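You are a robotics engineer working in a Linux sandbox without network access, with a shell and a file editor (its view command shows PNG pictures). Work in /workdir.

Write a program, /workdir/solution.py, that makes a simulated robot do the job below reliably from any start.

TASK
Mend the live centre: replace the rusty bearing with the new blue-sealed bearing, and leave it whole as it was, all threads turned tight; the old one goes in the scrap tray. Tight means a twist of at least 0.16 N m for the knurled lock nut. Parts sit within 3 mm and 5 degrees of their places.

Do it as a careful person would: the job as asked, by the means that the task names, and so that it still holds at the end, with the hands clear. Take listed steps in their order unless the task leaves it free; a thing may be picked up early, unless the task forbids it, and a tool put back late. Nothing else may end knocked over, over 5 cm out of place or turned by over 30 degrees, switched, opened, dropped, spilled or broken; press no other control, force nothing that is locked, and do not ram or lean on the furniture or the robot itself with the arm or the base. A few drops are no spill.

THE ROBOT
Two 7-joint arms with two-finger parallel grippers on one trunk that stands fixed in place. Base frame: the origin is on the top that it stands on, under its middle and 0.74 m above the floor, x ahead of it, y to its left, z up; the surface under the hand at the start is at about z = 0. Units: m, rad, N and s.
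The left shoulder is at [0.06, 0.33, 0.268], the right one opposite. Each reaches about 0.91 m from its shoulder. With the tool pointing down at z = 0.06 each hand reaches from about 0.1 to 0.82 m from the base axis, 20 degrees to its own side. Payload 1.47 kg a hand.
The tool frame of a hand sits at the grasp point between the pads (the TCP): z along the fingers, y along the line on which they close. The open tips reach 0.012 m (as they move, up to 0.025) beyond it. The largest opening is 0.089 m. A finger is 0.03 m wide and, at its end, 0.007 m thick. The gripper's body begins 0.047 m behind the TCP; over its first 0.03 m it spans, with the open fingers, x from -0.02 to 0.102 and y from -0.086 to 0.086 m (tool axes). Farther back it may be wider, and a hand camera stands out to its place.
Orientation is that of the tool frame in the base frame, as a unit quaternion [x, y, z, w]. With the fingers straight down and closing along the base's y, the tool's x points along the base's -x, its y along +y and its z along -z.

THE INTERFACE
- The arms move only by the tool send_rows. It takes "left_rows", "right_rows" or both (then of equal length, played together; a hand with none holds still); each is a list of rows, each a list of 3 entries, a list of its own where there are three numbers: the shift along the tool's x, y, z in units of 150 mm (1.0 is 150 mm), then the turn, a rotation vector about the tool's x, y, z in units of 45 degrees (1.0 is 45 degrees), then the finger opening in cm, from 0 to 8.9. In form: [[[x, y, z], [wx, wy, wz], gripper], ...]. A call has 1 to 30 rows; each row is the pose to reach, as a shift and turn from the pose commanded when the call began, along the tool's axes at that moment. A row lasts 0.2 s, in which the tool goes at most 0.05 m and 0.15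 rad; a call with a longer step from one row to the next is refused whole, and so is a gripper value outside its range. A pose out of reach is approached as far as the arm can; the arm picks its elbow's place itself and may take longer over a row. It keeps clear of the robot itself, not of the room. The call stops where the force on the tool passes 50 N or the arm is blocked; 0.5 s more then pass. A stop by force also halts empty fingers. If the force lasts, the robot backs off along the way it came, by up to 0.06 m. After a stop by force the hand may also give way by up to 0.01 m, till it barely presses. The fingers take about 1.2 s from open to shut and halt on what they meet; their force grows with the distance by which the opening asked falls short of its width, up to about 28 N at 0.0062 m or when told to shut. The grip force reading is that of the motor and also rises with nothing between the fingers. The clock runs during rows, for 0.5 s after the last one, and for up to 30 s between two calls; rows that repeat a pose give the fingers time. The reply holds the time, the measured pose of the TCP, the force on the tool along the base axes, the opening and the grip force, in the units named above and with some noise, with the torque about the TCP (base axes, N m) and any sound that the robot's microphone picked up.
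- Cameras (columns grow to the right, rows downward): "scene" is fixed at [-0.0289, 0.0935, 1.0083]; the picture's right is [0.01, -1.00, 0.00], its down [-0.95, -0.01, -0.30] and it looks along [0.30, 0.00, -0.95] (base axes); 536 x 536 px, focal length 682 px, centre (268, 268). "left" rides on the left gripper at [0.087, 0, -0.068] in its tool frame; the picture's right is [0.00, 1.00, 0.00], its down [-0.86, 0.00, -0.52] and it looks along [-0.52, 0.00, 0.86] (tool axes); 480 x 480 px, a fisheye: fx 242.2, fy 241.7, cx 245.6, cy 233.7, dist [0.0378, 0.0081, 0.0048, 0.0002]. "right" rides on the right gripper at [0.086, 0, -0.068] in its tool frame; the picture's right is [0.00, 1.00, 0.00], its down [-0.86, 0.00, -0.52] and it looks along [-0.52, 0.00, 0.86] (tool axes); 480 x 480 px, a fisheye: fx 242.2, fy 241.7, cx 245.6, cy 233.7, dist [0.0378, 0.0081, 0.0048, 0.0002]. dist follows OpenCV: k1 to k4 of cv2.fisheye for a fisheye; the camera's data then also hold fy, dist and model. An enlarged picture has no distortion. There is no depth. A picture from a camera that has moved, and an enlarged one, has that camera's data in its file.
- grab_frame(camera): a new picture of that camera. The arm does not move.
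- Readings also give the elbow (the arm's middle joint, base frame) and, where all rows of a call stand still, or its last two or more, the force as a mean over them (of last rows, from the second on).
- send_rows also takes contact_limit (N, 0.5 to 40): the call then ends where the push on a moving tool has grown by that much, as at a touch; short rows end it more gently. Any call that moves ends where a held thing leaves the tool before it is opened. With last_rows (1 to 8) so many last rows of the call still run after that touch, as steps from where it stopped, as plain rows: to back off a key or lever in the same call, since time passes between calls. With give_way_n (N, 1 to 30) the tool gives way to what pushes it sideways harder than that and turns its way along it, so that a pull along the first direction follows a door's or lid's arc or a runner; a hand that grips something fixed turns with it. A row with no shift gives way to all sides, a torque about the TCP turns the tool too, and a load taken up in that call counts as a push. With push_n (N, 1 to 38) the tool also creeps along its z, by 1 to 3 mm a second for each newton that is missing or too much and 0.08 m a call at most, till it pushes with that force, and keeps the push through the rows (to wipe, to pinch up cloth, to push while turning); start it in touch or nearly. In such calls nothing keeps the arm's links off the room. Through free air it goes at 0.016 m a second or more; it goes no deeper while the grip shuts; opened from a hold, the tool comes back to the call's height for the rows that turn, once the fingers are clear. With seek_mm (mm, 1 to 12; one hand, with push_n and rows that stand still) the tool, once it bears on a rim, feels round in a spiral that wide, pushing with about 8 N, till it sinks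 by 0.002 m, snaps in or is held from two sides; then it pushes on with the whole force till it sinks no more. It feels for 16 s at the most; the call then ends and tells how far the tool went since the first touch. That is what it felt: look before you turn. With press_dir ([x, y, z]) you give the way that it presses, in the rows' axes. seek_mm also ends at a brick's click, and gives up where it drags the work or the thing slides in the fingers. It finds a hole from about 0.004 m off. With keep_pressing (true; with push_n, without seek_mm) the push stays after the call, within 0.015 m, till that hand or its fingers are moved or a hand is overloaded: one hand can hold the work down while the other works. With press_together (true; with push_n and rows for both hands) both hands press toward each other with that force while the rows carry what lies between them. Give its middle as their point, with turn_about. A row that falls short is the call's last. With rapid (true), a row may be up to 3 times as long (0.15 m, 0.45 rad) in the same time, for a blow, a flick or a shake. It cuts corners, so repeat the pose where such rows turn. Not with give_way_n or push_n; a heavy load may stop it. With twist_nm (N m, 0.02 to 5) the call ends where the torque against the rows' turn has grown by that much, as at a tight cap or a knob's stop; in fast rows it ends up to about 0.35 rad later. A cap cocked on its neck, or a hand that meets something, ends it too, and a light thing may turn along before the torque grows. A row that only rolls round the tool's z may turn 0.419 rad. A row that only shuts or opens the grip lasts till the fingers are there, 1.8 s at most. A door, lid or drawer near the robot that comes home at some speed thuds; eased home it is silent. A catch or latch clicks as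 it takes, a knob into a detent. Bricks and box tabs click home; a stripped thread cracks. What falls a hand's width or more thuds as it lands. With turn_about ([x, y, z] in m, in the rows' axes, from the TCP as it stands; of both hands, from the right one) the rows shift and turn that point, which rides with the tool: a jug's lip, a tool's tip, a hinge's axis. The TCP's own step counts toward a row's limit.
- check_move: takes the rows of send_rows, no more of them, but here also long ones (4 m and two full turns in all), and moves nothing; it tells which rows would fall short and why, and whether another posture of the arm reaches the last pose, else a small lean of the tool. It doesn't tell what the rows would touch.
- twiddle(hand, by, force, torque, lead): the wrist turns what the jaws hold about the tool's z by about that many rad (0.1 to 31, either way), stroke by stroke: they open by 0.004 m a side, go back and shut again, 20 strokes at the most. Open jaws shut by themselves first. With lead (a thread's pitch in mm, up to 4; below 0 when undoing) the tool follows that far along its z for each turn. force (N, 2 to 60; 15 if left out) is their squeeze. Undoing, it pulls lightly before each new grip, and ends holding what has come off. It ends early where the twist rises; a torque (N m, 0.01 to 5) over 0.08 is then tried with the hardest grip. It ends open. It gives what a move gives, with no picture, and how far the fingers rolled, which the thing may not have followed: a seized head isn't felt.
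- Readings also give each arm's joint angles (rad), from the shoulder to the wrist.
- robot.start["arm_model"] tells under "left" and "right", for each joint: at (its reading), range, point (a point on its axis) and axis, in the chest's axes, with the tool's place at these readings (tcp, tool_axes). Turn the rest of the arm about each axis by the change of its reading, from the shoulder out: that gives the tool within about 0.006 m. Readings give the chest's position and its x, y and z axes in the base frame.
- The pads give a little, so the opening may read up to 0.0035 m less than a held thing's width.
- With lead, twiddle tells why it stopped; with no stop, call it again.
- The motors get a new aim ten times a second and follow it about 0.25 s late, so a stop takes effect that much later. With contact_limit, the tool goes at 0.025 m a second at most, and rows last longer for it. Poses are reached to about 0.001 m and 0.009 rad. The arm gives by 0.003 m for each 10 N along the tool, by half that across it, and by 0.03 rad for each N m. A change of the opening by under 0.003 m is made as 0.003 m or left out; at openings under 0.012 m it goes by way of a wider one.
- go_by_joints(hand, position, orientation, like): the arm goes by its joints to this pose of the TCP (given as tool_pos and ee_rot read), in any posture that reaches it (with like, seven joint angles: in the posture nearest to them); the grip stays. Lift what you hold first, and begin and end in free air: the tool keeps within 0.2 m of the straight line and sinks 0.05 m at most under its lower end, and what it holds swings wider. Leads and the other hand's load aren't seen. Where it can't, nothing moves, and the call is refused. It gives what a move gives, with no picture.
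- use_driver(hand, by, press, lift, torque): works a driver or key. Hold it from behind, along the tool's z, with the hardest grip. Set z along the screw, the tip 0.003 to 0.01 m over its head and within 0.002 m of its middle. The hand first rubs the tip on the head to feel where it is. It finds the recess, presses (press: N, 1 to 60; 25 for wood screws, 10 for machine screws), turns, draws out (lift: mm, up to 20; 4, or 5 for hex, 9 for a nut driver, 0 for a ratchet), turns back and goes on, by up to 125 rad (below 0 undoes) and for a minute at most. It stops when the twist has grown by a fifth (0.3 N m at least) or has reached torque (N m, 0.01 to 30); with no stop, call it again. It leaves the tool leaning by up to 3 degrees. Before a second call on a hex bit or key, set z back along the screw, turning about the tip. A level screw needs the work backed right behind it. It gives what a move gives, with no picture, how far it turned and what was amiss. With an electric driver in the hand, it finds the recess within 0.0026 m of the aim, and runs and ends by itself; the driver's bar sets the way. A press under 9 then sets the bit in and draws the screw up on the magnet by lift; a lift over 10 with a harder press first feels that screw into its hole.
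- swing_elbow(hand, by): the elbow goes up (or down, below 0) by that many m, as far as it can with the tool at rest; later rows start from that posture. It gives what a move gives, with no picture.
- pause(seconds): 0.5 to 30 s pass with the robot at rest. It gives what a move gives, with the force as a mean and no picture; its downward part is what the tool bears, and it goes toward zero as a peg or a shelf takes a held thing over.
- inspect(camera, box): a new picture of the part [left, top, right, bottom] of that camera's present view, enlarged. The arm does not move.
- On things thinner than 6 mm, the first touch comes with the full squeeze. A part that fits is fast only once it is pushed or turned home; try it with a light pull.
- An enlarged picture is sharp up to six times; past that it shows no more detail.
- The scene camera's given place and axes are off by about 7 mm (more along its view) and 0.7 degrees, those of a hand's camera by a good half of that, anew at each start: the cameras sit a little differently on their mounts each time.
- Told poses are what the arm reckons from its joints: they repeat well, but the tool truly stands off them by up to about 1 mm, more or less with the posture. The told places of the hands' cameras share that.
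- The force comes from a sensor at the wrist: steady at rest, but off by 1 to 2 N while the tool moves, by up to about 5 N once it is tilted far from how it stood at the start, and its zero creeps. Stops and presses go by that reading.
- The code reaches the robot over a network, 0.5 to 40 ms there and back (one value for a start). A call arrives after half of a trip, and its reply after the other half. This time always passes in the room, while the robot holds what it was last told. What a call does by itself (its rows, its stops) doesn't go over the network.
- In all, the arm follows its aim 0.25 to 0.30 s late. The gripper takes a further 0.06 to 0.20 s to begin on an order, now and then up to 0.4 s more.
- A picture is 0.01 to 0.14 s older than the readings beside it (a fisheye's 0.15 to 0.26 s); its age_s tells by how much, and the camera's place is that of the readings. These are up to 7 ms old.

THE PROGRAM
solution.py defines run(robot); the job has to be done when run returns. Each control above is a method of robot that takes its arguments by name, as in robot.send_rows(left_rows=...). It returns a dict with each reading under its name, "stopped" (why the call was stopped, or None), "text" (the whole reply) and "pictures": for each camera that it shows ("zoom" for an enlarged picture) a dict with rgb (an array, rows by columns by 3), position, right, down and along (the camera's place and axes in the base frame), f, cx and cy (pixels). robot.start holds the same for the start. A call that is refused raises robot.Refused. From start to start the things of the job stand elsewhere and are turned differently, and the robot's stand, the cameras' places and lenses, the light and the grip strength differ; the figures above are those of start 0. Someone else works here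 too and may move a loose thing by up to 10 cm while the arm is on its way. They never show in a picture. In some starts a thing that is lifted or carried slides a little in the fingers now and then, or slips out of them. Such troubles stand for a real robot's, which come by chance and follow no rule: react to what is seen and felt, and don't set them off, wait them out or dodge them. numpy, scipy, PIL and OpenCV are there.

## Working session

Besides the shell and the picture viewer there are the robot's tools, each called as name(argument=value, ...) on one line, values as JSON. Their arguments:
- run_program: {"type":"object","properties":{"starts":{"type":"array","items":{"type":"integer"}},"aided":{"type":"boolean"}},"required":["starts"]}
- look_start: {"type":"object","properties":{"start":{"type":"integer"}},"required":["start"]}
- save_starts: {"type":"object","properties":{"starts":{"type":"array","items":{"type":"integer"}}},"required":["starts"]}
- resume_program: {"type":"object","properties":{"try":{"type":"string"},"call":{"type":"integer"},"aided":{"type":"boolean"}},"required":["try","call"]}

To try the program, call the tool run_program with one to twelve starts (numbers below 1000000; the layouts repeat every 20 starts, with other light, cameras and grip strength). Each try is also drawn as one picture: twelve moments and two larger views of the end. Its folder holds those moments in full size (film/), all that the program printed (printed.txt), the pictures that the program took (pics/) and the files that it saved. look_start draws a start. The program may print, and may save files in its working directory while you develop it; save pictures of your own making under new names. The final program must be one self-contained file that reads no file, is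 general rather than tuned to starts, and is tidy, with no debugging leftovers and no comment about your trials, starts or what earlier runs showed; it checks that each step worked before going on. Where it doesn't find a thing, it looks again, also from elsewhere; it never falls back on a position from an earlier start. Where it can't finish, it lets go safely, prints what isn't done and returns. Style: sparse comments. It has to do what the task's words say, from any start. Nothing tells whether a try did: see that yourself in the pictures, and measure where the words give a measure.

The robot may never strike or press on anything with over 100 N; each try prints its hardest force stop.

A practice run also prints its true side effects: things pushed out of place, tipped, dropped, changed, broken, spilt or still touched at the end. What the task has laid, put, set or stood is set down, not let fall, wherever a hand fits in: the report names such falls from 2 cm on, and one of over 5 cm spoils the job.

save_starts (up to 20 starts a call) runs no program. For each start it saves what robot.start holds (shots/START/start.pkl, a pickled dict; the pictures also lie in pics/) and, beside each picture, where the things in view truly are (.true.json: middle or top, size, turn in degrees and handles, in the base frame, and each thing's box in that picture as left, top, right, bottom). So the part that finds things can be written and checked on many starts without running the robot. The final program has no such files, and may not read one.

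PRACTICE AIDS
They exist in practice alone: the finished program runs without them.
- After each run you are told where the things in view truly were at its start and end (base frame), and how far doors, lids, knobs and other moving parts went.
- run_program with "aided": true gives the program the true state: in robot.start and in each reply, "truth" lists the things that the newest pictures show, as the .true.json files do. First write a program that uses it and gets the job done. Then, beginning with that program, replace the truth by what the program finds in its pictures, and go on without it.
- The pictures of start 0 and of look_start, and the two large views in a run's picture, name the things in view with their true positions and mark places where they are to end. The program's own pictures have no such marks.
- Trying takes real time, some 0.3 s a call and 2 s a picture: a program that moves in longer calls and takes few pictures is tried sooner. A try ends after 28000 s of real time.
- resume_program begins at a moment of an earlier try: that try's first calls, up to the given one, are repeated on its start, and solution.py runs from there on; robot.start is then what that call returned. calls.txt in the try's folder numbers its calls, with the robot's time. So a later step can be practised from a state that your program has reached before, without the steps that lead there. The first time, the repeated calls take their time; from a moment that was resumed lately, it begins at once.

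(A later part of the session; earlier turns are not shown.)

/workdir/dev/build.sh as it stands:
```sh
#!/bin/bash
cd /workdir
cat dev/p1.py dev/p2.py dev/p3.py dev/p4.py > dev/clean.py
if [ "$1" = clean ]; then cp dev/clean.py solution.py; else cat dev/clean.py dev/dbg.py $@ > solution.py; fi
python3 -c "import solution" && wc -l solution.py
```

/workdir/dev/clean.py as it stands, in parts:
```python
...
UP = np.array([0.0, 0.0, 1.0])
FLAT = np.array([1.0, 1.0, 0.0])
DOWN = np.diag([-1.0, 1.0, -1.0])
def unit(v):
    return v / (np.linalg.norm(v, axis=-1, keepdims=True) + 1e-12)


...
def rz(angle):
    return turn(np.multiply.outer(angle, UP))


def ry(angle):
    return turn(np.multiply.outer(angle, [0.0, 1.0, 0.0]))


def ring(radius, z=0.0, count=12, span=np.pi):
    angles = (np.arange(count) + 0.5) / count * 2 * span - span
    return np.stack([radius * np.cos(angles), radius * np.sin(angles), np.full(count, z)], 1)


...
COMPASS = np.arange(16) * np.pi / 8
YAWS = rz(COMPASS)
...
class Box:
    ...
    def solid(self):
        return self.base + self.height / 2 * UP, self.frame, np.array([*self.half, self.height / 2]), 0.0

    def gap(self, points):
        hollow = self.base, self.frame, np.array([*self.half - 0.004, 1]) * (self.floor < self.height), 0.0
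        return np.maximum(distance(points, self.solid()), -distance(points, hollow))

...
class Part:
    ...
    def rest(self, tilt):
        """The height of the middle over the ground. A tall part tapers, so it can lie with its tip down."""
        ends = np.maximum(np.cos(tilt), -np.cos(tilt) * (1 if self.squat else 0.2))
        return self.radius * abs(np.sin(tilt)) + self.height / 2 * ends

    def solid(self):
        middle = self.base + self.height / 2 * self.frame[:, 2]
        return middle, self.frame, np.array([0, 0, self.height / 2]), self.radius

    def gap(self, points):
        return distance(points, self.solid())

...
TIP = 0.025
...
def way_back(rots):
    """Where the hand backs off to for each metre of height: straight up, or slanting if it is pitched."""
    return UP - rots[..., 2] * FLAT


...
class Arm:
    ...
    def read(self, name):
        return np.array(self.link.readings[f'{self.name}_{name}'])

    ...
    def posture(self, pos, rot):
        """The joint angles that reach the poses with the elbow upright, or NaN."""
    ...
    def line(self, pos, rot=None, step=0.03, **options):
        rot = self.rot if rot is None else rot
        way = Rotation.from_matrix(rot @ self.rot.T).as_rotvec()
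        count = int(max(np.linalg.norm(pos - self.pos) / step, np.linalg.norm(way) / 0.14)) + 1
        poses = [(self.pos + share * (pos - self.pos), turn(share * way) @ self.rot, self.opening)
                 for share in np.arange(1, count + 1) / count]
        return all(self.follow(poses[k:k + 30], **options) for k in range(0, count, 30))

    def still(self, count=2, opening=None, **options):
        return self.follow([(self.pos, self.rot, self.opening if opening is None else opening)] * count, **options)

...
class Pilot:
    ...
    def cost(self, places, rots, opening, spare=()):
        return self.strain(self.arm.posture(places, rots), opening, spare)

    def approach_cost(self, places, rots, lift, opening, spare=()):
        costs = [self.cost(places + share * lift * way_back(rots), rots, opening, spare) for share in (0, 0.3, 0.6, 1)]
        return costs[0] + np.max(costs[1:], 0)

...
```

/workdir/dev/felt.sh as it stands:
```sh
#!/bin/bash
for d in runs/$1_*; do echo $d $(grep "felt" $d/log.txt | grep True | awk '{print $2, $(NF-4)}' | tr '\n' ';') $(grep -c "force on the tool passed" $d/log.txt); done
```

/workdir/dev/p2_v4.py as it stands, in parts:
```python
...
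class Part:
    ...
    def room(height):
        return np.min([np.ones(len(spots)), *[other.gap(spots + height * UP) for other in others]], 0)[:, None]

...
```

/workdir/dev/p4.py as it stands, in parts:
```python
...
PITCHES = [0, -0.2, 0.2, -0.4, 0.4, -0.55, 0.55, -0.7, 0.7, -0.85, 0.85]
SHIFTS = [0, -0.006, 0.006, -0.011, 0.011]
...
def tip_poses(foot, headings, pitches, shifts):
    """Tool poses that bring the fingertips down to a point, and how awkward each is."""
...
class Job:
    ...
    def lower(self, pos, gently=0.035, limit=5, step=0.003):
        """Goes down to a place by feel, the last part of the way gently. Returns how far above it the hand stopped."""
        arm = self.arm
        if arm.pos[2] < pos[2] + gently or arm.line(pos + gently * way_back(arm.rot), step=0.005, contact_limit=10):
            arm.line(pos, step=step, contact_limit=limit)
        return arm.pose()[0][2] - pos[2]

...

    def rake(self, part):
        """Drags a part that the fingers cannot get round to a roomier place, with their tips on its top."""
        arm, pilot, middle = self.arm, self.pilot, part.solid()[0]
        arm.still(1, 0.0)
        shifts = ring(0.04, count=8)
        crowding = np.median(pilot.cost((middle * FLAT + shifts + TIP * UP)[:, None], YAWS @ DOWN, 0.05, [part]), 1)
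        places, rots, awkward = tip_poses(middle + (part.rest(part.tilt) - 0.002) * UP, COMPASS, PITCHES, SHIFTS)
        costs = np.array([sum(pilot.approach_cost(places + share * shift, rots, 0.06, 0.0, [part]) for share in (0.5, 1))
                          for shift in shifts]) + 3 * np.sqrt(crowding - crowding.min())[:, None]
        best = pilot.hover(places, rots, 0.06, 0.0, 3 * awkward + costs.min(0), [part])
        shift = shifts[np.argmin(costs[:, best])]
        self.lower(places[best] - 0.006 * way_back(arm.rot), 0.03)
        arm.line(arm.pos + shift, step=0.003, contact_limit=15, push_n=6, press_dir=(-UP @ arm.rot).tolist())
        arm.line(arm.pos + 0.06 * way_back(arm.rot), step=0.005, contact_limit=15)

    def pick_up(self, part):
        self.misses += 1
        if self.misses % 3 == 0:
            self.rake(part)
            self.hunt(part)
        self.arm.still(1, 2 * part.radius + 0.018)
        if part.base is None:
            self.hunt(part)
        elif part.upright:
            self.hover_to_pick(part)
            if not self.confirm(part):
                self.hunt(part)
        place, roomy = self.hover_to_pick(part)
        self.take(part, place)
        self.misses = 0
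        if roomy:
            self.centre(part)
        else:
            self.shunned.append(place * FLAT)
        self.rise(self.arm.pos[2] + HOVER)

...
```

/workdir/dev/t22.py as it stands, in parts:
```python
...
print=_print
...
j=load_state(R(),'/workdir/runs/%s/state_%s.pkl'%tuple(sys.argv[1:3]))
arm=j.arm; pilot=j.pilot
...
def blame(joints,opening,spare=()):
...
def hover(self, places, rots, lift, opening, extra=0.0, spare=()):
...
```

```bash
cd /workdir; dev/felt.sh 046; f=runs/046_start333/log.txt; n=$(grep -n "cone head has slipped" $f | cut -d: -f1 | head -1); sed -n "$((n-22)),$((n+2))p" $f | cut -c1-230; tail -n +$n $f | grep -v "^      #" | cut -c1-250 | head -70; ls runs/046_start333/state*
```

```text
runs/046_start320 blue -0.0;spacer 0.0;red -0.0;lock 0.5;cone -0.1; 0
runs/046_start322 blue -0.2;spacer -0.2;red -0.3;lock 0.0;cone -0.7; 0
runs/046_start323 lock 11.0;blue 0.2;spacer 0.1;red 0.1;lock 0.6;cone 0.5; 0
runs/046_start324 blue -0.1;spacer -0.1;red 0.2;lock 0.4;cone 0.0; 0
runs/046_start326 blue 0.3;spacer 0.1;red 0.2;lock 0.4;cone -0.4; 0
runs/046_start327 blue -0.1;spacer -0.1;red 0.1;lock 0.7;cone -0.6; 0
runs/046_start329 blue -0.5;spacer -0.3;red -0.6;lock -0.1;cone -0.8; 0
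runs/046_start332 blue 0.1;spacer -0.2;red -0.1;lock 0.2;cone -0.2; 0
runs/046_start333 blue -0.2;spacer -0.3;red -0.3;lock 0.2; 0
runs/046_start338 blue -0.2;spacer -0.5;red -0.3;lock 0.2;cone -0.6; 0
runs/046_start345 spacer 0.0;blue 0.1;spacer -0.1;red -0.1;lock 0.0;cone -0.5; 0
runs/046_start354 blue 0.2;spacer 0.1;red 0.3;lock 0.4;cone -0.5; 0
      #353 595.3 send3 p=[0.2591, 0.1606, 0.1505] yaw=45 tilt=0.3 F=[0.1, 0.8, -0.2] Tz=0.010 w=0.0244  
   felt lock nut True 0.2 mm over its seat
>> fit_on cone head t=595 #353
>> pick_up cone head t=595 #353
      #354 596.6 send1 p=[0.2591, 0.1606, 0.1504] yaw=45 tilt=0.2 F=[0.0, 0.8, -0.3] Tz=0.000 w=0.0696  
      #355 598.9 go_b p=[0.3446, 0.3647, 0.1619] yaw=67 tilt=0.3 F=[0.0, 0.5, -0.1] Tz=0.010 w=0.0696  
   hover left [0.3443 0.3641 0.162 ] strain 0.00 q [-0.115 -0.564 -0.009  2.751 -0.002  0.96   1.052]
   score cone head ['0.95']
   score cone head ['0.91']
   share 0.78
   confirm cone head True 
      #359 600.5 send1 p=[0.3455, 0.3639, 0.1618] yaw=67 tilt=0.3 F=[0.2, 0.5, -0.1] Tz=0.010 w=0.0696  
   hover left [0.3461 0.3643 0.162 ] strain 0.00 q [-0.113 -0.562 -0.005  2.749 -0.003  0.958  1.058]
      #361 607.0 send30 p=[0.3465, 0.3645, 0.0736] yaw=68 tilt=0.3 F=[-0.1, 0.9, -0.2] Tz=0.020 w=0.0696 {'contact_limit': 5} 
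      #362 609.2 send8 p=[0.346, 0.3645, 0.0496] yaw=68 tilt=0.3 F=[0.1, 0.5, -0.2] Tz=0.010 w=0.0696 {'contact_limit': 5} 
      #363 611.3 send2 p=[0.3459, 0.3644, 0.0496] yaw=68 tilt=0.3 F=[0.6, 0.6, -0.3] Tz=0.010 w=0.0522  
>> centre cone head t=611 #363
      #364 613.3 send5 p=[0.346, 0.3649, 0.0495] yaw=158 tilt=0.2 F=[-0.2, 0.6, -0.4] Tz=0.000 w=0.0636  
      #365 615.2 send2 p=[0.346, 0.3647, 0.0495] yaw=158 tilt=0.3 F=[-0.2, 0.1, 0.0] Tz=0.020 w=0.0522  
      #366 617.3 send8 p=[0.3451, 0.3647, 0.1619] yaw=158 tilt=0.3 F=[0.1, 0.6, -6.8] Tz=0.010 w=0.0522  
      #367 619.3 go_b p=[0.2795, 0.1774, 0.1668] yaw=59 tilt=1.0 F=[-0.3, 0.8, -0.6] Tz=0.010 w=0.0189  stopped (left hand): the held thing left the tool; the comma
      SOUND heard: thud
Trying again: the cone head has slipped out.
>> recover cone head t=619 #367
      #368 621.1 send1 p=[0.2796, 0.1783, 0.1662] yaw=59 tilt=1.0 F=[0.2, 0.8, -0.6] Tz=0.000 w=0.0677  
Trying again: the cone head has slipped out.
>> recover cone head t=619 #367
   hover left [0.2594 0.1602 0.2142] strain 0.00 q [ 0.668 -0.747  0.033  2.707  0.026  1.183  1.464]
   felt cone head False -5.7 mm over its seat
>> hunt cone head t=633 #374
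   search cone head 6 views 0.55 40.7s [('0.69', ([0.4515, 0.2354, 0.026 ]), ([-0., -1.,  0.])), ('0.49', ([0.4935, 0.132 , 0.026 ]), ([ 0.98, -0.2 ,  0.  ])), ('0.47', ([ 0.4875, -0.0006,  0.026 ]), ([0.2 , 0.98, 0.  ])), ('0.46', ([0.4975, 0.1534, 
   search cone head 6 views 0.18 3.9s [('0.20', ([0.2355, 0.1494, 0.041 ]), ([-0.61,  0.61, -0.5 ]))]
   search cone head 2 views 0.05153882032022075 1.7s [('0.45', ([0.4576, 0.234 , 0.026 ]), ([-0., -1.,  0.])), ('0.36', ([0.4457, 0.2679, 0.026 ]), ([-0., -1.,  0.]))]
   search cone head 8 views 0.05153882032022075 6.1s [('0.66', ([0.451 , 0.2349, 0.026 ]), ([-0., -1.,  0.])), ('0.40', ([0.4485, 0.2689, 0.026 ]), ([-0.2 , -0.98,  0.  ])), ('0.24', ([0.4825, 0.2327, 0.026 ]), ([-1.,  0.,  0.]))]
   examine cone head True [0.4515 0.2354 0.026 ]  [-0. -1.  0.]
>> fit_on cone head t=702 #418
>> pick_up cone head t=702 #418
Trying again: the hand cannot get there.
>> recover cone head t=710 #419
   hover left [0.2594 0.1602 0.2142] strain 0.00 q [ 0.719 -0.75  -0.01   2.707 -0.009  1.183 -2.429]
   felt cone head False -6.4 mm over its seat
>> hunt cone head t=721 #424
   search cone head 4 views 0.55 22.9s [('0.60', ([0.457 , 0.2734, 0.026 ]), ([-0., -1.,  0.])), ('0.59', ([0.455 , 0.2334, 0.026 ]), ([-0., -1.,  0.])), ('0.56', ([0.4557, 0.0294, 0.027 ]), ([-0.85,  0.17, -0.5 ])), ('0.46', ([0.531 , 0.3854, 0.026 
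   search cone head 4 views 0.18 2.9s [('0.62', ([0.453 , 0.2354, 0.026 ]), ([-0., -1.,  0.])), ('0.40', ([0.445 , 0.2714, 0.026 ]), ([-0., -1.,  0.])), ('0.28', ([0.475 , 0.3034, 0.026 ]), ([ 0.92, -0.38,  0.  ])), ('0.24', ([0.463 , 0.1874, 0.026 ]
   search cone head 2 views 0.05153882032022075 1.5s [('0.45', ([0.4572, 0.2339, 0.026 ]), ([-0., -1.,  0.])), ('0.36', ([0.4465, 0.2679, 0.026 ]), ([-0., -1.,  0.]))]
   search cone head 8 views 0.05153882032022075 6.3s [('0.62', ([0.4529, 0.2337, 0.026 ]), ([-0., -1.,  0.])), ('0.40', ([0.4469, 0.2693, 0.026 ]), ([-0.2 , -0.98,  0.  ])), ('0.22', ([0.4852, 0.2603, 0.026 ]), ([-0.98,  0.2 ,  0.  ]))]
   examine cone head True [0.453  0.2354 0.026 ]  [-0. -1.  0.]
>> fit_on cone head t=786 #465
>> pick_up cone head t=786 #465
Trying again: the hand cannot get there.
>> recover cone head t=794 #466
   hover left [0.2594 0.1602 0.2142] strain 0.00 q [ 0.656 -0.749  0.047  2.705  0.028  1.183  2.251]
   felt cone head False -6.1 mm over its seat
>> hunt cone head t=805 #471
   search cone head 4 views 0.55 24.3s [('0.61', ([0.4549, 0.0282, 0.027 ]), ([-0.85,  0.17, -0.5 ])), ('0.58', ([0.4509, 0.2362, 0.026 ]), ([-0., -1.,  0.])), ('0.56', ([0.4549, 0.2742, 0.026 ]), ([-0., -1.,  0.])), ('0.53', ([0.5189, 0.3882, 0.026 
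   search cone head 4 views 0.18 2.8s [('0.62', ([0.4529, 0.2342, 0.026 ]), ([-0., -1.,  0.])), ('0.41', ([0.4429, 0.2702, 0.026 ]), ([-0., -1.,  0.])), ('0.27', ([0.5089, 0.3742, 0.026 ]), ([-0.2 , -0.98,  0.  ])), ('0.26', ([0.4749, 0.2982, 0.026 ]
   search cone head 2 views 0.05153882032022075 1.8s [('0.46', ([0.4569, 0.2332, 0.026 ]), ([-0., -1.,  0.])), ('0.37', ([0.4547, 0.2682, 0.026 ]), ([-0., -1.,  0.]))]
   search cone head 8 views 0.05153882032022075 7.3s [('0.65', ([0.4541, 0.2334, 0.026 ]), ([-0., -1.,  0.])), ('0.40', ([0.4492, 0.2686, 0.026 ]), ([-0.2 , -0.98,  0.  ])), ('0.24', ([0.4849, 0.2611, 0.026 ]), ([-0.98,  0.2 ,  0.  ]))]
   examine cone head True [0.4529 0.2342 0.026 ]  [-0. -1.  0.]
>> fit_on cone head t=870 #512
>> pick_up cone head t=870 #512
>> rake cone head t=870 #512
   hover left [0.3923 0.2078 0.1378] strain 3.99 q [ 0.644 -0.389  0.005  2.875 -1.412  0.716  2.208]
>> hunt cone head t=901 #520
   search cone head 4 views 0.55 23.1s [('0.62', ([0.4481, 0.2359, 0.026 ]), ([-0., -1.,  0.])), ('0.61', ([0.4521, 0.2719, 0.026 ]), ([-0.2 , -0.98,  0.  ])), ('0.60', ([0.4561, 0.0279, 0.027 ]), ([-0.85,  0.17, -0.5 ])), ('0.51', ([0.5201, 0.3879, 
   search cone head 4 views 0.18 2.3s [('0.63', ([0.4481, 0.2339, 0.026 ]), ([-0., -1.,  0.])), ('0.42', ([0.4461, 0.2699, 0.026 ]), ([-0., -1.,  0.])), ('0.26', ([0.5061, 0.3779, 0.026 ]), ([ 0.2 , -0.98,  0.  ])), ('0.25', ([0.4741, 0.2939, 0.026 ]
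   search cone head 3 views 0.05153882032022075 2.3s [('0.68', ([0.4491, 0.2349, 0.026 ]), ([-0., -1.,  0.])), ('0.38', ([0.4473, 0.2685, 0.026 ]), ([-0., -1.,  0.])), ('0.35', ([0.4806, 0.2424, 0.026 ]), ([-0.98, -0.2 ,  0.  ]))]
   search cone head 9 views 0.05153882032022075 6.8s [('0.74', ([0.4485, 0.2338, 0.026 ]), ([-0., -1.,  0.])), ('0.45', ([0.4448, 0.2688, 0.026 ]), ([-0.2 , -0.98,  0.  ])), ('0.26', ([0.48  , 0.2418, 0.026 ]), ([-0.98, -0.2 ,  0.  ]))]
   examine cone head True [0.4481 0.2339 0.026 ]  [-0. -1.  0.]
Trying again: the hand cannot get there.
>> recover cone head t=978 #567
   hover left [0.2594 0.1602 0.2142] strain 0.00 q [ 0.724 -0.752 -0.014  2.709 -0.012  1.182 -2.428]
   felt cone head False -6.2 mm over its seat
>> hunt cone head t=990 #572
   search cone head 4 views 0.55 24.5s [('0.61', ([0.4545, 0.0283, 0.027 ]), ([-0.85,  0.17, -0.5 ])), ('0.59', ([0.4505, 0.2743, 0.026 ]), ([-0., -1.,  0.])), ('0.52', ([0.4545, 0.2323, 0.026 ]), ([-0.2 , -0.98,  0.  ])), ('0.47', ([0.5165, 0.3883, 
   search cone head 4 views 0.18 3.1s [('0.68', ([0.4485, 0.2343, 0.026 ]), ([-0., -1.,  0.])), ('0.41', ([0.4459, 0.271 , 0.026 ]), ([-0., -1.,  0.])), ('0.26', ([0.4805, 0.2463, 0.026 ]), ([-0.98, -0.2 ,  0.  ])), ('0.26', ([0.5125, 0.3783, 0.026 ]
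   search cone head 2 views 0.05153882032022075 1.6s [('0.49', ([0.4465, 0.2368, 0.026 ]), ([-0., -1.,  0.])), ('0.37', ([0.4485, 0.2688, 0.026 ]), ([-0., -1.,  0.]))]
   search cone head 8 views 0.05153882032022075 6.9s [('0.68', ([0.449, 0.234, 0.026]), ([-0., -1.,  0.])), ('0.44', ([0.4437, 0.2692, 0.026 ]), ([-0.2 , -0.98,  0.  ])), ('0.25', ([0.4805, 0.2415, 0.026 ]), ([-0.98, -0.2 ,  0.  ]))]
   examine cone head True [0.4485 0.2343 0.026 ]  [-0. -1.  0.]
>> fit_on cone head t=1053 #610
>> pick_up cone head t=1053 #610
Trying again: the hand cannot get there.
>> recover cone head t=1062 #611
   hover left [0.2594 0.1602 0.2142] strain 0.00 q [ 0.66  -0.747  0.042  2.705  0.026  1.183  2.248]
   felt cone head False -5.7 mm over its seat
>> hunt cone head t=1073 #616
   search cone head 4 views 0.55 25.1s [('0.61', ([0.455 , 0.0285, 0.027 ]), ([-0.85,  0.17, -0.5 ])), ('0.60', ([0.451 , 0.2725, 0.026 ]), ([-0., -1.,  0.])), ('0.56', ([0.451 , 0.2325, 0.026 ]), ([-0., -1.,  0.])), ('0.47', ([0.515 , 0.3885, 0.026 
   search cone head 4 views 0.18 3.0s [('0.68', ([0.449 , 0.2345, 0.026 ]), ([-0., -1.,  0.])), ('0.43', ([0.439 , 0.2705, 0.026 ]), ([-0., -1.,  0.])), ('0.26', ([0.479 , 0.2465, 0.026 ]), ([-0.98, -0.2 ,  0.  ])), ('0.25', ([0.473 , 0.2905, 0.026 ]
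   search cone head 2 views 0.05153882032022075 2.0s [('0.46', ([0.4516, 0.2346, 0.026 ]), ([-0., -1.,  0.])), ('0.40', ([0.4522, 0.2684, 0.026 ]), ([-0., -1.,  0.])), ('0.21', ([0.4799, 0.2444, 0.026 ]), ([-0.98, -0.2 ,  0.  ]))]
   search cone head 8 views 0.05153882032022075 7.6s [('0.69', ([0.4496, 0.2336, 0.026 ]), ([-0., -1.,  0.])), ('0.43', ([0.4461, 0.2686, 0.026 ]), ([-0.2 , -0.98,  0.  ])), ('0.24', ([0.48  , 0.2348, 0.026 ]), ([-1.,  0.,  0.]))]
   examine cone head True [0.449  0.2345 0.026 ]  [-0. -1.  0.]
>> fit_on cone head t=1140 #655
>> pick_up cone head t=1140 #655
Trying again: the hand cannot get there.
>> recover cone head t=1149 #656
runs/046_start333/state_100.pkl
runs/046_start333/state_1024.pkl
runs/046_start333/state_106.pkl
runs/046_start333/state_112.pkl
runs/046_start333/state_119.pkl
runs/046_start333/state_125.pkl
runs/046_start333/state_132.pkl
runs/046_start333/state_144.pkl
runs/046_start333/state_157.pkl
runs/046_start333/state_169.pkl
runs/046_start333/state_182.pkl
runs/046_start333/state_194.pkl
runs/046_start333/state_207.pkl
runs/046_start333/state_218.pkl
runs/046_start333/state_268.pkl
runs/046_start333/state_281.pkl
runs/046_start333/state_29.pkl
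runs/046_start333/state_35.pkl
runs/046_start333/state_353.pkl
runs/046_start333/state_366.pkl
runs/046_start333/state_41.pkl
runs/046_start333/state_418.pkl
runs/046_start333/state_465.pkl
runs/046_start333/state_512.pkl
runs/046_start333/state_610.pkl
runs/046_start333/state_655.pkl
runs/046_start333/state_699.pkl
runs/046_start333/state_795.pkl
runs/046_start333/state_840.pkl
runs/046_start333/state_884.pkl
runs/046_start333/state_94.pkl
runs/046_start333/state_979.pkl
```

View /workdir/runs/046_start333/film.png

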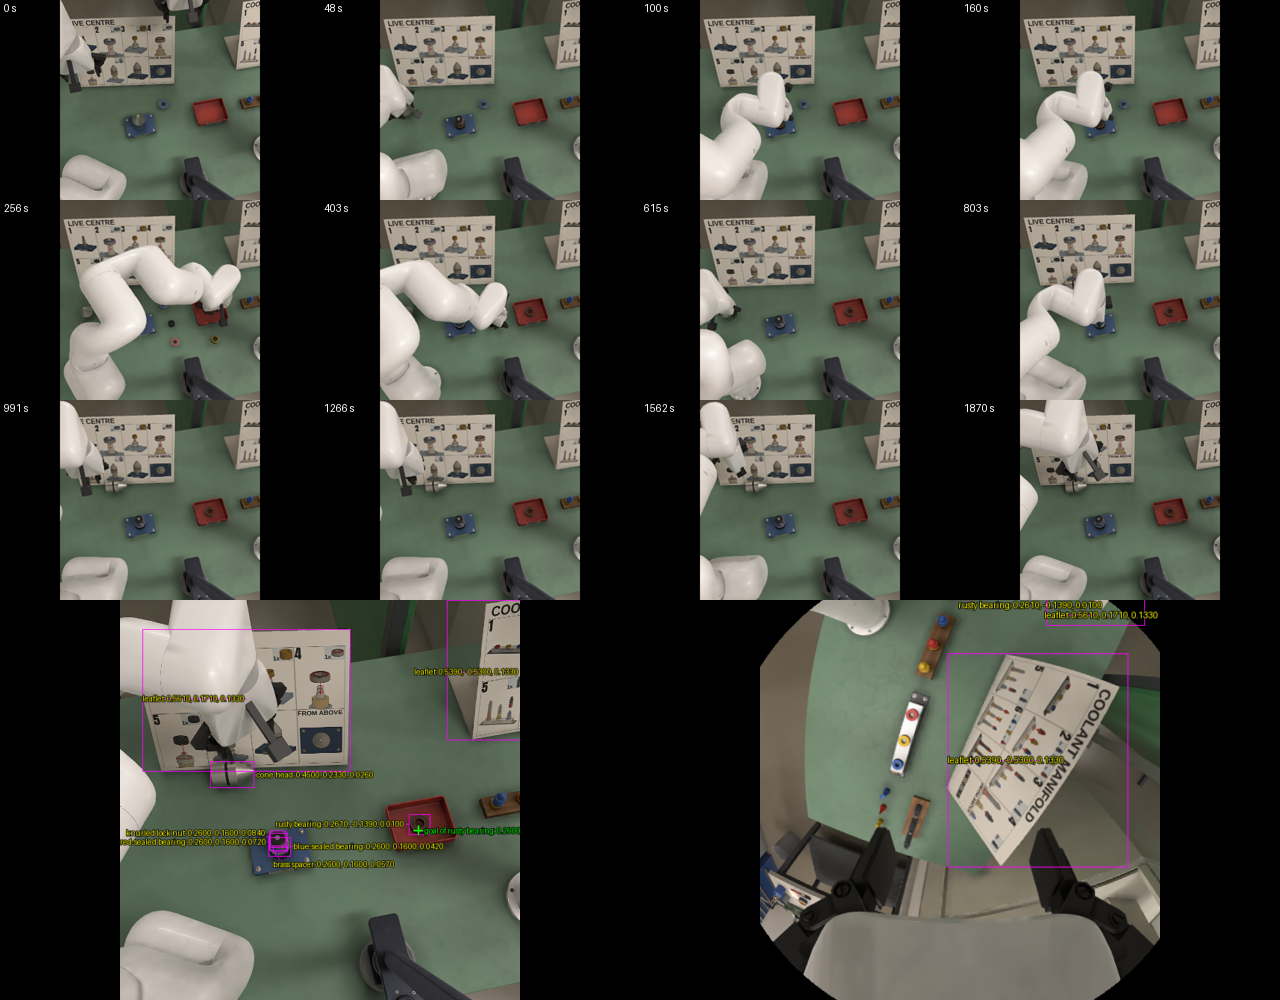

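```bash
cd /workdir; f=runs/046_start333/log.txt; for n in $(grep -n ">> rake" $f | cut -d: -f1); do sed -n "$n,$((n+11))p" $f | cut -c1-230; done; cat dev/x4.py; cat dev/t22.py; cat dev/t20.py
```

```text
>> rake cone head t=870 #512
      #513 879.2 send1 p=[0.3484, 0.1744, 0.3301] yaw=-151 tilt=0.2 F=[0.2, 0.3, -0.3] Tz=0.000 w=0.0000  
      #514 887.4 go_b p=[0.3927, 0.2075, 0.1697] yaw=22 tilt=48.6 F=[-0.3, 0.3, -0.1] Tz=-0.060 w=0.0000  
      #515 888.4 go_b p=[0.3923, 0.2076, 0.1381] yaw=22 tilt=48.7 F=[0.0, 0.5, -0.2] Tz=-0.060 w=0.0000  
   hover left [0.3923 0.2078 0.1378] strain 3.99 q [ 0.644 -0.389  0.005  2.875 -1.412  0.716  2.208]
      #517 891.0 send10 p=[0.4173, 0.2187, 0.1018] yaw=22 tilt=48.7 F=[-0.1, 0.5, -0.2] Tz=-0.070 w=0.0000 {'contact_limit': 10} 
      #518 894.2 send13 p=[0.4359, 0.2256, 0.0773] yaw=23 tilt=48.9 F=[-0.6, 1.5, 2.3] Tz=-0.040 w=0.0000 {'contact_limit': 5} stopped in row 13 (left hand): the force on the tool changed
      #519 897.5 send14 p=[0.3975, 0.2408, 0.0512] yaw=22 tilt=48.8 F=[-0.2, 0.2, 0.0] Tz=-0.040 w=0.0000 {'contact_limit': 15, 'push_n': 6} 
      #520 901.3 send16 p=[0.356, 0.2235, 0.1109] yaw=23 tilt=48.9 F=[0.0, 0.7, -0.4] Tz=-0.090 w=0.0000 {'contact_limit': 15} 
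>> hunt cone head t=901 #520
      #521 903.7 go_b p=[0.4042, 0.3652, 0.2999] yaw=120 tilt=0.2 F=[-0.2, 0.5, -0.4] Tz=-0.010 w=0.0000  
      #524 906.1 go_b p=[0.5043, 0.3644, 0.2997] yaw=60 tilt=0.1 F=[-0.2, 0.2, -0.6] Tz=-0.010 w=0.0000  
>> rake cone head t=1227 #699
      #700 1235.7 send1 p=[0.3421, 0.3011, 0.33] yaw=149 tilt=0.2 F=[-0.3, 0.8, 0.4] Tz=-0.010 w=0.0000  
      #701 1241.1 go_b p=[0.3862, 0.2087, 0.1381] yaw=22 tilt=48.8 F=[-0.3, 0.9, 0.1] Tz=-0.120 w=0.0000  
   hover left [0.3867 0.2089 0.1378] strain 1.24 q [ 0.635 -0.412  0.031  2.894 -1.391  0.719  2.199]
      #703 1243.7 send10 p=[0.4115, 0.2194, 0.1017] yaw=22 tilt=48.7 F=[-0.1, 0.9, 0.4] Tz=-0.100 w=0.0000 {'contact_limit': 10} 
      #704 1247.0 send13 p=[0.4299, 0.2275, 0.0758] yaw=22 tilt=48.7 F=[-1.1, 1.1, 1.5] Tz=-0.100 w=0.0000 {'contact_limit': 5} stopped in row 13 (left hand): the force on the tool changed
      #705 1250.4 send14 p=[0.3926, 0.2419, 0.048] yaw=22 tilt=48.8 F=[-0.1, 0.7, 0.1] Tz=-0.090 w=0.0000 {'contact_limit': 15, 'push_n': 6} 
      #706 1254.1 send16 p=[0.3507, 0.2245, 0.1081] yaw=22 tilt=48.8 F=[0.1, 1.0, 0.0] Tz=-0.120 w=0.0000 {'contact_limit': 15} 
>> hunt cone head t=1254 #706
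      #707 1256.6 go_b p=[0.3987, 0.3654, 0.3003] yaw=120 tilt=0.0 F=[0.1, 1.2, -0.3] Tz=-0.010 w=0.0000  
      #710 1258.9 go_b p=[0.4987, 0.3656, 0.3002] yaw=60 tilt=0.2 F=[-0.3, 0.9, 0.0] Tz=-0.020 w=0.0000  
      #713 1263.1 go_b p=[0.3986, 0.1922, 0.3007] yaw=-120 tilt=0.3 F=[-0.1, 0.6, 0.0] Tz=-0.010 w=0.0000  
>> rake cone head t=1586 #884
      #885 1594.6 send1 p=[0.3417, 0.3009, 0.3301] yaw=149 tilt=0.2 F=[0.4, 1.1, 0.3] Tz=-0.020 w=0.0000  
      #886 1599.7 go_b p=[0.3866, 0.2093, 0.1376] yaw=22 tilt=48.6 F=[0.1, 1.3, 0.3] Tz=-0.150 w=0.0000  
   hover left [0.3866 0.2089 0.1378] strain 1.08 q [ 0.623 -0.412  0.037  2.894 -1.389  0.712  2.201]
      #888 1602.3 send10 p=[0.4118, 0.2193, 0.1015] yaw=23 tilt=48.6 F=[-0.1, 1.2, 0.4] Tz=-0.150 w=0.0000 {'contact_limit': 10} 
      #889 1605.5 send13 p=[0.4303, 0.2271, 0.0762] yaw=23 tilt=48.5 F=[-0.8, 1.5, 1.4] Tz=-0.120 w=0.0000 {'contact_limit': 5} stopped in row 13 (left hand): the force on the tool changed
      #890 1608.8 send14 p=[0.3932, 0.2422, 0.0487] yaw=23 tilt=48.6 F=[0.1, 0.8, 0.3] Tz=-0.100 w=0.0000 {'contact_limit': 15, 'push_n': 6} 
      #891 1612.4 send15 p=[0.3511, 0.2249, 0.1083] yaw=23 tilt=48.6 F=[0.1, 1.0, 0.1] Tz=-0.120 w=0.0000 {'contact_limit': 15} 
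>> hunt cone head t=1612 #891
      #892 1615.0 go_b p=[0.3986, 0.3662, 0.2999] yaw=120 tilt=0.3 F=[-0.3, 0.8, 0.3] Tz=-0.020 w=0.0000  
      #895 1617.4 go_b p=[0.4981, 0.3654, 0.2998] yaw=60 tilt=0.2 F=[-0.1, 1.0, 0.3] Tz=-0.010 w=0.0000  
      #898 1621.6 go_b p=[0.3987, 0.1928, 0.2999] yaw=-120 tilt=0.2 F=[-0.1, 1.0, 0.2] Tz=-0.010 w=0.0000  
def run(robot):
    RUN, K, FIRST, LAST, MISSES = next(c for c in CASES if abs(pickle.load(open('/workdir/runs/%s/state_%d.pkl' % c[:2], 'rb'))['readings']['clock'] - robot.start['clock']) < 0.5)
    j = load_state(robot, '/workdir/runs/%s/state_%d.pkl' % (RUN, K))
    j.misses = MISSES; j.link.calls_left = max(j.link.calls_left, 600)
    steps = list(j.steps())[FIRST:LAST]
    try:
        while steps:
            steps[0][1](); steps.pop(0)
        print('The steps are done.')
    except (Trouble, Mishap, robot.Refused) as trouble:
        print(f'Giving up: {trouble}.')
    j.withdraw()
import sys,os
sys.path.insert(0,'/workdir'); os.chdir('/tmp')
exec(open('/workdir/dev/clean.py').read()+open('/workdir/dev/dbg.py').read())
print=_print
class R:
    start={}
    Refused=Exception
j=load_state(R(),'/workdir/runs/%s/state_%s.pkl'%tuple(sys.argv[1:3]))
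arm=j.arm; pilot=j.pilot
print('at',arm.pos,arm.read('joint angles'),arm.held and arm.held.name,[ (t.name,t.base) for t in j.things]); print('walls',j.room.walls)
def blame(joints,opening,spare=()):
    middles,radii=arm.spheres(joints,opening)
    things=[t for t in j.things if t.base is not None and t not in (arm.held,*spare)]
    obs={'other':pilot.other.gap(middles),**{t.name:t.gap(middles) for t in things},**{'solid%d'%k:distance(middles,s) for k,s in enumerate(j.room.solids)},
         **{'wall%d'%k:o-middles@w for k,(w,o) in enumerate(j.room.walls)}}
    room=j.room.gap(middles); obs['cells']=np.where(room<np.min([v for k,v in obs.items() if k[:4] in('soli','wall')],0)-1e-9,room,9)
    out=[]
    for k,v in obs.items():
        for s in np.nonzero(v-radii<0.01)[0]: out.append('%s:s%d:%.0f'%(k,s,1000*(v[s]-radii[s])))
    return ' '.join(out)+' effort %.1f'%arm.effort(joints)
def hover(self, places, rots, lift, opening, extra=0.0, spare=()):
    behind = places + lift * way_back(rots)
    joints = arm.posture(behind, rots)
    a,b=self.cost(places, rots, opening, spare), self.strain(joints, opening, spare)
    cost = a+b + extra
    cost = cost + 0.1 * np.nan_to_num(abs(joints - arm.read('joint angles')).max(-1))
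    ex=extra+0*cost
    for k in np.argsort(cost)[:int(sys.argv[4]) if len(sys.argv)>4 else 6]:
        print('%.2f (%.1f %.1f %.1f)'%(cost[k],a[k],b[k],ex[k]),places[k],'pitch %.2f'%np.arcsin(rots[k][2,0]),joints[k].round(2),'|',blame(arm.posture(places[k],rots[k]),opening,spare))
    k=np.argmin(cost); pos,rot=behind[k],rots[k]
    for height in (0, 0.17, 0.2, 0.25, 0.33, 0.42):
        stops = [(np.append(at[:2], height), axes) for at, axes in ((arm.pos, arm.rot), (pos, rot)) if at[2] < height - 0.01] + [(pos, rot)]
        js = [arm.read('joint angles'), *[arm.posture(*stop) for stop in stops]]
        path = np.concatenate([np.linspace(*leg, 30) for leg in zip(js, js[1:])])
        strain = self.strain(path, arm.opening)
        print(height,'max %.2f mean %.2f'%(strain.max(),strain.mean()),np.argmax(strain),blame(path[np.argmax(strain)],arm.opening))
    sys.exit()
Pilot.hover=hover
exec(sys.argv[3])
import sys
A=sys.argv[:]
exec(open('/workdir/dev/t14.py').read().split("if __name__")[0])
d,views,thing,others=load('/workdir/runs/%s/search_%s.pkl'%(A[1],A[2]))
c=np.array(eval(A[3])); R=float(A[4]) if len(A)>4 else 0.05
finds=search(views,thing,others,c,0.012,0.002,d['args'][3],True); print([(round(s,2),b+thing.height/2*f[:,2],f[:,2]) for s,b,f in finds])
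row=[]
for v in views:
    u=v.project(c); h=int(max(12,v.picture['f']*R/np.linalg.norm(c-v.eye)))
    im=cv2.copyMakeBorder(v.picture['rgb'][...,::-1],400,400,400,400,0); x,y=int(u[0])+400-h,int(u[1])+400-h
    if x<0 or y<0 or x+2*h>im.shape[1] or y+2*h>im.shape[0]: continue
    im=cv2.resize(im[y:y+2*h,x:x+2*h],(400,400),interpolation=cv2.INTER_CUBIC); k=200/h
    if finds:
        s,b,fr=finds[0]; B,F=thing.facing(b[None],fr[None],v.eye); txt=[]
        for (cc,p),col in zip(thing.toppled if thing.toppled and fr[2,2]<-0.25 else thing.probes,[(0,255,255),(255,0,255),(0,255,0),(255,255,255)]):
            P=B[0]+p.reshape(-1,3)@F[0].T; txt.append('%.2f'%v.shows(cc,P).mean())
            for w in v.project(P): cv2.circle(im,tuple(((w+400-[x,y])*k).astype(int).tolist()),2,col,-1)
        P=thing.outskirts(B,F,v)[0]; txt.append('%.2f'%v.shows(thing.ground,P).mean())
        for w in v.project(P): cv2.circle(im,tuple(((w+400-[x,y])*k).astype(int).tolist()),2,(0,0,255),-1)
        cv2.putText(im,' '.join(txt),(3,14),0,0.5,(255,255,255),1)
    row.append(im)
row+=[np.zeros((400,400,3),np.uint8)]*(-len(row)%3)
cv2.imwrite('/workdir/dev/o.png',np.vstack([np.hstack(row[i:i+3]) for i in range(0,len(row),3)]))
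```

```bash
cd /workdir; cat > dev/t30.py <<'E'
import sys,os
sys.path.insert(0,'/workdir'); os.chdir('/tmp')
exec(open('/workdir/dev/t22.py').read().split("def hover")[0])
c=j.cone; m=c.solid()[0]; print(m,c.frame[:,2])
j.room.gap(m[None])
np.set_printoptions(linewidth=250)
xs=np.arange(0.38,0.62,0.01)
print('     ',' '.join('%4.0f'%(1000*x) for x in xs))
for z in np.arange(0.28,0,-0.02):
    print('%.2f '%z,' '.join('%4.0f'%(1000*g) for g in j.room.gap(np.stack([xs,0*xs+m[1],0*xs+z],1))))
for pitch in (0,0.2,0.4,0.55,0.7,-0.2,-0.4,-0.55,-0.7):
  for h in (0,np.pi):
    rot=rz(h)@DOWN@ry(pitch); s=rot[2,0]
    if rot[0,2]<-0.01: continue
    p=m+[0.012,0,0.026]-TIP*rot[:,2]+0.015*np.clip(5*s,-1,1)*rot[:,0]
    print(h,pitch,[ '%.1f'%pilot.cost(p+l*UP,rot,0.0,[c]) for l in (0,0.02,0.04)],blame(arm.posture(p,rot),0.0,[c]))
E
python3 dev/t30.py 046_start333 418;  python3 dev/t30.py 046_start333 512 | tail -12
```

```text
at [0.3492 0.1748 0.33  ] [ 0.51  -0.511 -0.014  2.225 -0.005  1.429 -2.145] None [('plate', array([0.2594, 0.1602, 0.    ])), ('scrap tray', array([ 0.2597, -0.1391,  0.    ])), ('spindle', array([0.2594, 0.1602, 0.    ])), ('cone head', array([0.451 , 0.2794, 0.026 ])), ('lock nut', array([0.2594, 0.1602, 0.0772])), ('red bearing', array([0.2594, 0.1602, 0.0657])), ('spacer', array([0.2594, 0.1602, 0.0477])), ('rusty bearing', array([ 0.2595, -0.1393,  0.004 ])), ('blue bearing', array([0.2594, 0.1602, 0.0358]))]
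walls [(array([-0.0001,  1.    ,  0.    ]), np.float64(0.6937562896985923)), (array([ 0.0001, -1.    , -0.    ]), np.float64(0.9862915664566088)), (array([ 1.    ,  0.0001, -0.    ]), np.float64(0.7101330921790114))]
[0.451  0.2349 0.026 ] [-0. -1.  0.]
       380  390  400  410  420  430  440  450  460  470  480  490  500  510  520  530  540  550  560  570  580  590  600  610
0.28   106   97   88   79   71   62   54   46   38   29   19   10    2   -3  -11  -16  -17  -17  -17  -17  -17  -17  -16  -16
0.26   102   92   82   73   64   55   46   38   30   24   18   10    2   -4  -18  -28  -35  -36  -33  -30  -21  -17  -25  -33
0.24    97   88   79   69   59   50   40   31   22   14    7    1   -3  -12  -24  -32  -33  -29  -21  -11  -19  -30  -37  -38
0.22    94   85   76   66   57   48   38   28   19    9    1   -5  -19  -30  -32  -30  -21   -9   -6  -20  -31  -39  -46  -42
0.20    90   80   71   61   52   43   34   25   16    7   -3  -19  -29  -30  -22  -10   -4   -6  -20  -31  -39  -47  -51  -47
0.18    88   78   68   58   48   38   29   19   10    2   -5  -20  -26  -14   -3   -0   -4  -19  -30  -37  -46  -55  -59  -55
0.16    87   77   67   57   47   37   27   18    8   -1  -11  -16  -10  -12   -9   -6  -19  -30  -37  -45  -54  -62  -66  -62
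0.14    87   78   68   58   48   38   28   19   10    2   -4   -6  -12  -21  -25  -27  -31  -37  -45  -54  -62  -71  -75  -70
0.12    84   75   65   56   47   37   27   17    8   -2  -13  -25  -31  -30  -28  -31  -37  -45  -54  -62  -71  -79  -79  -71
0.10    79   69   59   50   40   31   22   14    5   -4  -20  -32  -36  -37  -39  -42  -48  -55  -62  -71  -79  -86  -81  -71
0.08    77   67   57   47   37   27   18    8   -1  -12  -24  -35  -42  -46  -48  -52  -58  -65  -73  -81  -89  -91  -84  -74
0.06    76   66   57   47   37   27   17    7   -3  -20  -32  -40  -47  -51  -54  -59  -66  -74  -81  -89  -98  -96  -88  -79
0.04    72   63   54   45   36   27   17    7   -3  -20  -33  -43  -52  -60  -65  -70  -75  -82  -90  -98 -104 -100  -91  -81
0.02    69   59   50   40   31   22   14    5   -4  -20  -33  -43  -53  -63  -72  -80  -87  -94 -101 -108 -108 -101  -91  -81
-0.00    68   58   48   38   28   19    9    1   -5  -20  -33  -43  -53  -63  -73  -83  -93 -101 -109 -115 -111 -101  -92  -82
0 0 ['144.6', '132.8', '108.8'] cells:s0:-5 cells:s1:-31 cells:s2:-31 cells:s3:-4 cells:s4:-4 cells:s5:-21 cells:s6:-14 cells:s7:-24 cells:s8:-15 cells:s9:-15 cells:s10:-18 cells:s13:-39 cells:s14:-26 cells:s15:-10 effort 0.0
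3.141592653589793 0 ['197.1', '160.3', '151.4'] cells:s0:-5 cells:s1:-4 cells:s2:-4 cells:s3:-31 cells:s4:-31 cells:s5:-15 cells:s6:-15 cells:s7:-18 cells:s8:-21 cells:s9:-14 cells:s10:-24 cells:s11:-27 cells:s12:-68 cells:s14:-26 cells:s15:-10 effort 0.0
3.141592653589793 0.2 ['219.2', '180.2', '162.5'] cells:s0:-15 cells:s1:-21 cells:s2:-21 cells:s3:-41 cells:s4:-43 cells:s5:-21 cells:s6:-16 cells:s7:-12 cells:s8:-30 cells:s9:-15 cells:s10:-19 cells:s11:-38 cells:s12:-54 cells:s14:-9 effort 0.0
3.141592653589793 0.4 ['10000.0', '10000.0', '10000.0']  effort 10000.0
3.141592653589793 0.55 ['10000.0', '10000.0', '10000.0']  effort 10000.0
3.141592653589793 0.7 ['10000.0', '10000.0', '10000.0']  effort 10000.0
0 -0.2 ['189.8', '155.2', '120.3'] cells:s0:-15 cells:s1:-43 cells:s2:-41 cells:s3:-21 cells:s4:-21 cells:s5:-30 cells:s6:-15 cells:s7:-19 cells:s8:-21 cells:s9:-16 cells:s10:-12 cells:s13:-51 cells:s14:-9 effort 0.0
0 -0.4 ['10000.0', '10000.0', '10000.0']  effort 10000.0
0 -0.55 ['10000.0', '10000.0', '10000.0']  effort 10000.0
0 -0.7 ['10000.0', '10000.0', '10000.0']  effort 10000.0
0.02    69   59   49   40   31   22   13    5   -4  -20  -33  -43  -53  -63  -73  -81  -88  -94 -101 -108 -109 -101  -91  -81
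-0.00    67   57   48   38   28   18    9    0   -6  -20  -33  -43  -53  -63  -73  -83  -93 -102 -109 -115 -111 -101  -91  -82
0 0 ['170.7', '149.8', '128.4'] cells:s0:-10 cells:s1:-35 cells:s2:-35 cells:s3:-7 cells:s4:-7 cells:s5:-26 cells:s6:-16 cells:s7:-26 cells:s8:-18 cells:s9:-19 cells:s10:-21 cells:s13:-37 cells:s14:-30 cells:s15:-13 effort 0.0
3.141592653589793 0 ['228.9', '183.4', '171.1'] cells:s0:-10 cells:s1:-7 cells:s2:-7 cells:s3:-35 cells:s4:-35 cells:s5:-18 cells:s6:-19 cells:s7:-21 cells:s8:-26 cells:s9:-16 cells:s10:-26 cells:s11:-26 cells:s12:-70 cells:s14:-30 cells:s15:-13 effort 0.0
3.141592653589793 0.2 ['250.1', '209.1', '183.6'] cells:s0:-21 cells:s1:-27 cells:s2:-27 cells:s3:-43 cells:s4:-45 cells:s5:-24 cells:s6:-19 cells:s7:-15 cells:s8:-36 cells:s9:-17 cells:s10:-21 cells:s11:-33 cells:s12:-57 cells:s14:-12 cells:s15:10 effort 0.0
3.141592653589793 0.4 ['10000.0', '10000.0', '10000.0']  effort 10000.0
3.141592653589793 0.55 ['10000.0', '10000.0', '10000.0']  effort 10000.0
3.141592653589793 0.7 ['10000.0', '10000.0', '10000.0']  effort 10000.0
0 -0.2 ['221.9', '181.4', '143.4'] cells:s0:-21 cells:s1:-45 cells:s2:-43 cells:s3:-27 cells:s4:-27 cells:s5:-36 cells:s6:-17 cells:s7:-21 cells:s8:-24 cells:s9:-19 cells:s10:-15 cells:s13:-51 cells:s14:-12 cells:s15:10 effort 0.0
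0 -0.4 ['10000.0', '10000.0', '10000.0']  effort 10000.0
0 -0.55 ['10000.0', '10000.0', '10000.0']  effort 10000.0
0 -0.7 ['10000.0', '10000.0', '10000.0']  effort 10000.0
```

```bash
cd /workdir; python3 - <<'E'
s=open('dev/p4.py').read()
a=s.index('    def rake(self, part):'); b=s.index('    def pick_up(self, part):')
s=s[:a]+'''    def rake(self, part):
        """Draws a part that the fingers cannot get round to a roomier place, with their tips on its top."""
        arm, pilot, middle = self.arm, self.pilot, part.solid()[0]
        arm.still(1, 0.0)
        lying = np.sin(part.tilt) > 0.8
        ways = np.outer([-1, 1], unit(np.cross(part.frame[:, 2], UP))) if lying else ring(1, count=8)
        crowding = pilot.cost((middle * FLAT + 0.04 * ways + TIP * UP)[:, None], YAWS @ DOWN, 0.05, [part])
        stroke = ways[np.argmin(np.median(crowding, 1))] * (1.4 * part.radius if lying else 0.04)
        # A lying part rolls half as far as the fingertips go, so they start behind its crest and take three strokes.
        top = middle + (part.rest(part.tilt) - 0.002) * UP - lying * stroke / 3
        places, rots, awkward = tip_poses(top, COMPASS, PITCHES, [0] if lying else SHIFTS)
        extra = 3 * awkward + pilot.approach_cost(places + stroke, rots, 0.06, 0.0, [part])
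        best = pilot.hover(places + 0.02 * way_back(rots), rots, 0.04, 0.0, extra, [part])
        back = way_back(rots[best])
        for place in places[best] + np.outer(range(3 if lying else 1), stroke / 2):
            arm.line(place + 0.03 * back, rots[best], step=0.005, contact_limit=10)
            self.lower(place - 0.006 * back, 1)
            arm.line(arm.pos + stroke, step=0.003, contact_limit=15, push_n=6, press_dir=(-UP @ arm.rot).tolist())
            arm.line(arm.pos + 0.05 * back, step=0.005, contact_limit=15)

'''+s[b:]
open('dev/p4.py','w').write(s)
E
dev/build.sh; for k in 418 512; do python3 dev/t22.py 046_start333 $k "arm.still=lambda *a,**k:0; j.rake(j.cone)" | cut -c1-260 | tail -13; done; grep -l ">> rake" runs/*/log.txt
```

```text
1519 solution.py
>> rake cone head t=702 #418
6.21 (4.9 0.0 1.1) [0.4449 0.2532 0.0978] pitch 0.85 [-0.05 -0.38 -0.    2.87  1.57  0.59 -2.2 ] | cells:s1:3 cells:s2:6 cells:s3:-2 cells:s4:1 cells:s5:6 cells:s12:9 effort 0.0
6.24 (4.8 0.0 1.1) [0.4449 0.2532 0.0978] pitch -0.85 [-0.05 -0.38 -0.    2.87  1.57  0.59  0.94] | cells:s1:1 cells:s2:-2 cells:s3:6 cells:s4:3 cells:s8:6 effort 0.0
7.29 (5.7 0.0 1.1) [0.4393 0.225  0.0978] pitch 0.85 [ 0.58 -0.34 -0.    2.83 -1.48  0.67  2.22] | cells:s1:6 cells:s2:3 cells:s3:0 cells:s4:-4 cells:s8:8 cells:s12:7 effort 0.0
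9.84 (8.5 0.0 1.0) [0.4482 0.2498 0.0988] pitch -0.70 [ 0.06 -0.37 -0.    2.83  1.33  0.46  1.25] | cells:s1:-3 cells:s2:-6 cells:s3:4 cells:s4:1 cells:s8:1 effort 0.0
10.89 (9.6 0.0 1.1) [0.4449 0.2166 0.0978] pitch -0.85 [ 0.75 -0.09 -0.    2.57 -1.1   1.   -0.81] | cells:s1:-7 cells:s2:-1 cells:s3:-3 cells:s4:3 cells:s5:1 cells:s8:10 effort 0.0
12.60 (11.0 0.0 1.1) [0.4449 0.2166 0.0978] pitch 0.85 [ 0.75 -0.09 -0.    2.57 -1.1   1.    2.33] | cells:s1:3 cells:s2:-3 cells:s3:-1 cells:s4:-7 cells:s5:10 cells:s8:1 cells:s12:0 effort 0.0
0 max 0.79 mean 0.09 25 cells:s1:10 cells:s3:5 cells:s5:7 effort 0.0
0.17 max 0.00 mean 0.00 0  effort 0.0
0.2 max 0.00 mean 0.00 0  effort 0.0
0.25 max 0.00 mean 0.00 0  effort 0.0
0.33 max 0.03 mean 0.00 52  effort 0.0
0.42 max 0.94 mean 0.04 83 cells:s1:9 cells:s3:3 effort 0.0
>> rake cone head t=870 #512
9.73 (8.3 0.0 1.1) [0.448  0.2517 0.0978] pitch -0.85 [-0.05 -0.36 -0.    2.86  1.58  0.59  0.94] | cells:s1:-3 cells:s2:-5 cells:s3:3 cells:s4:0 cells:s8:3 effort 0.0
10.04 (8.8 0.0 1.1) [0.448  0.2517 0.0978] pitch 0.85 [-0.05 -0.36 -0.    2.86  1.58  0.59 -2.21] | cells:s1:0 cells:s2:3 cells:s3:-5 cells:s4:-3 cells:s5:3 cells:s12:5 effort 0.0
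11.01 (9.4 0.0 1.1) [0.4423 0.2235 0.0978] pitch 0.85 [ 0.57 -0.32 -0.    2.82 -1.48  0.67  2.22] | cells:s1:3 cells:s2:-0 cells:s3:-3 cells:s4:-7 cells:s8:6 cells:s12:3 effort 0.0
14.28 (12.9 0.0 1.0) [0.4513 0.2483 0.0988] pitch -0.70 [ 0.07 -0.35 -0.    2.82  1.33  0.45  1.25] | cells:s1:-6 cells:s2:-9 cells:s3:1 cells:s4:-2 cells:s5:8 cells:s8:-2 cells:s9:10 effort 0.0
15.30 (14.0 0.0 1.1) [0.448  0.2151 0.0978] pitch -0.85 [ 0.74 -0.08 -0.    2.56 -1.1   1.   -0.81] | cells:s1:-10 cells:s2:-4 cells:s3:-6 cells:s4:-0 cells:s5:-1 cells:s8:7 effort 0.0
17.89 (16.3 0.0 1.1) [0.448  0.2151 0.0978] pitch 0.85 [ 0.74 -0.08 -0.    2.56 -1.1   1.    2.33] | cells:s1:-0 cells:s2:-6 cells:s3:-4 cells:s4:-10 cells:s5:7 cells:s8:-1 cells:s12:-3 effort 0.0
0 max 12.85 mean 1.16 18 cells:s12:-24 effort 0.0
0.17 max 1.58 mean 0.05 18 cells:s12:-1 effort 0.0
0.2 max 0.00 mean 0.00 0  effort 0.0
0.25 max 0.00 mean 0.00 0  effort 0.0
0.33 max 0.15 mean 0.01 50 cells:s2:8 effort 0.0
0.42 max 1.54 mean 0.07 83 cells:s2:0 cells:s4:9 effort 0.0
runs/039_start234/log.txt
runs/040_start234/log.txt
runs/041_start214/log.txt
runs/046_start333/log.txt
```

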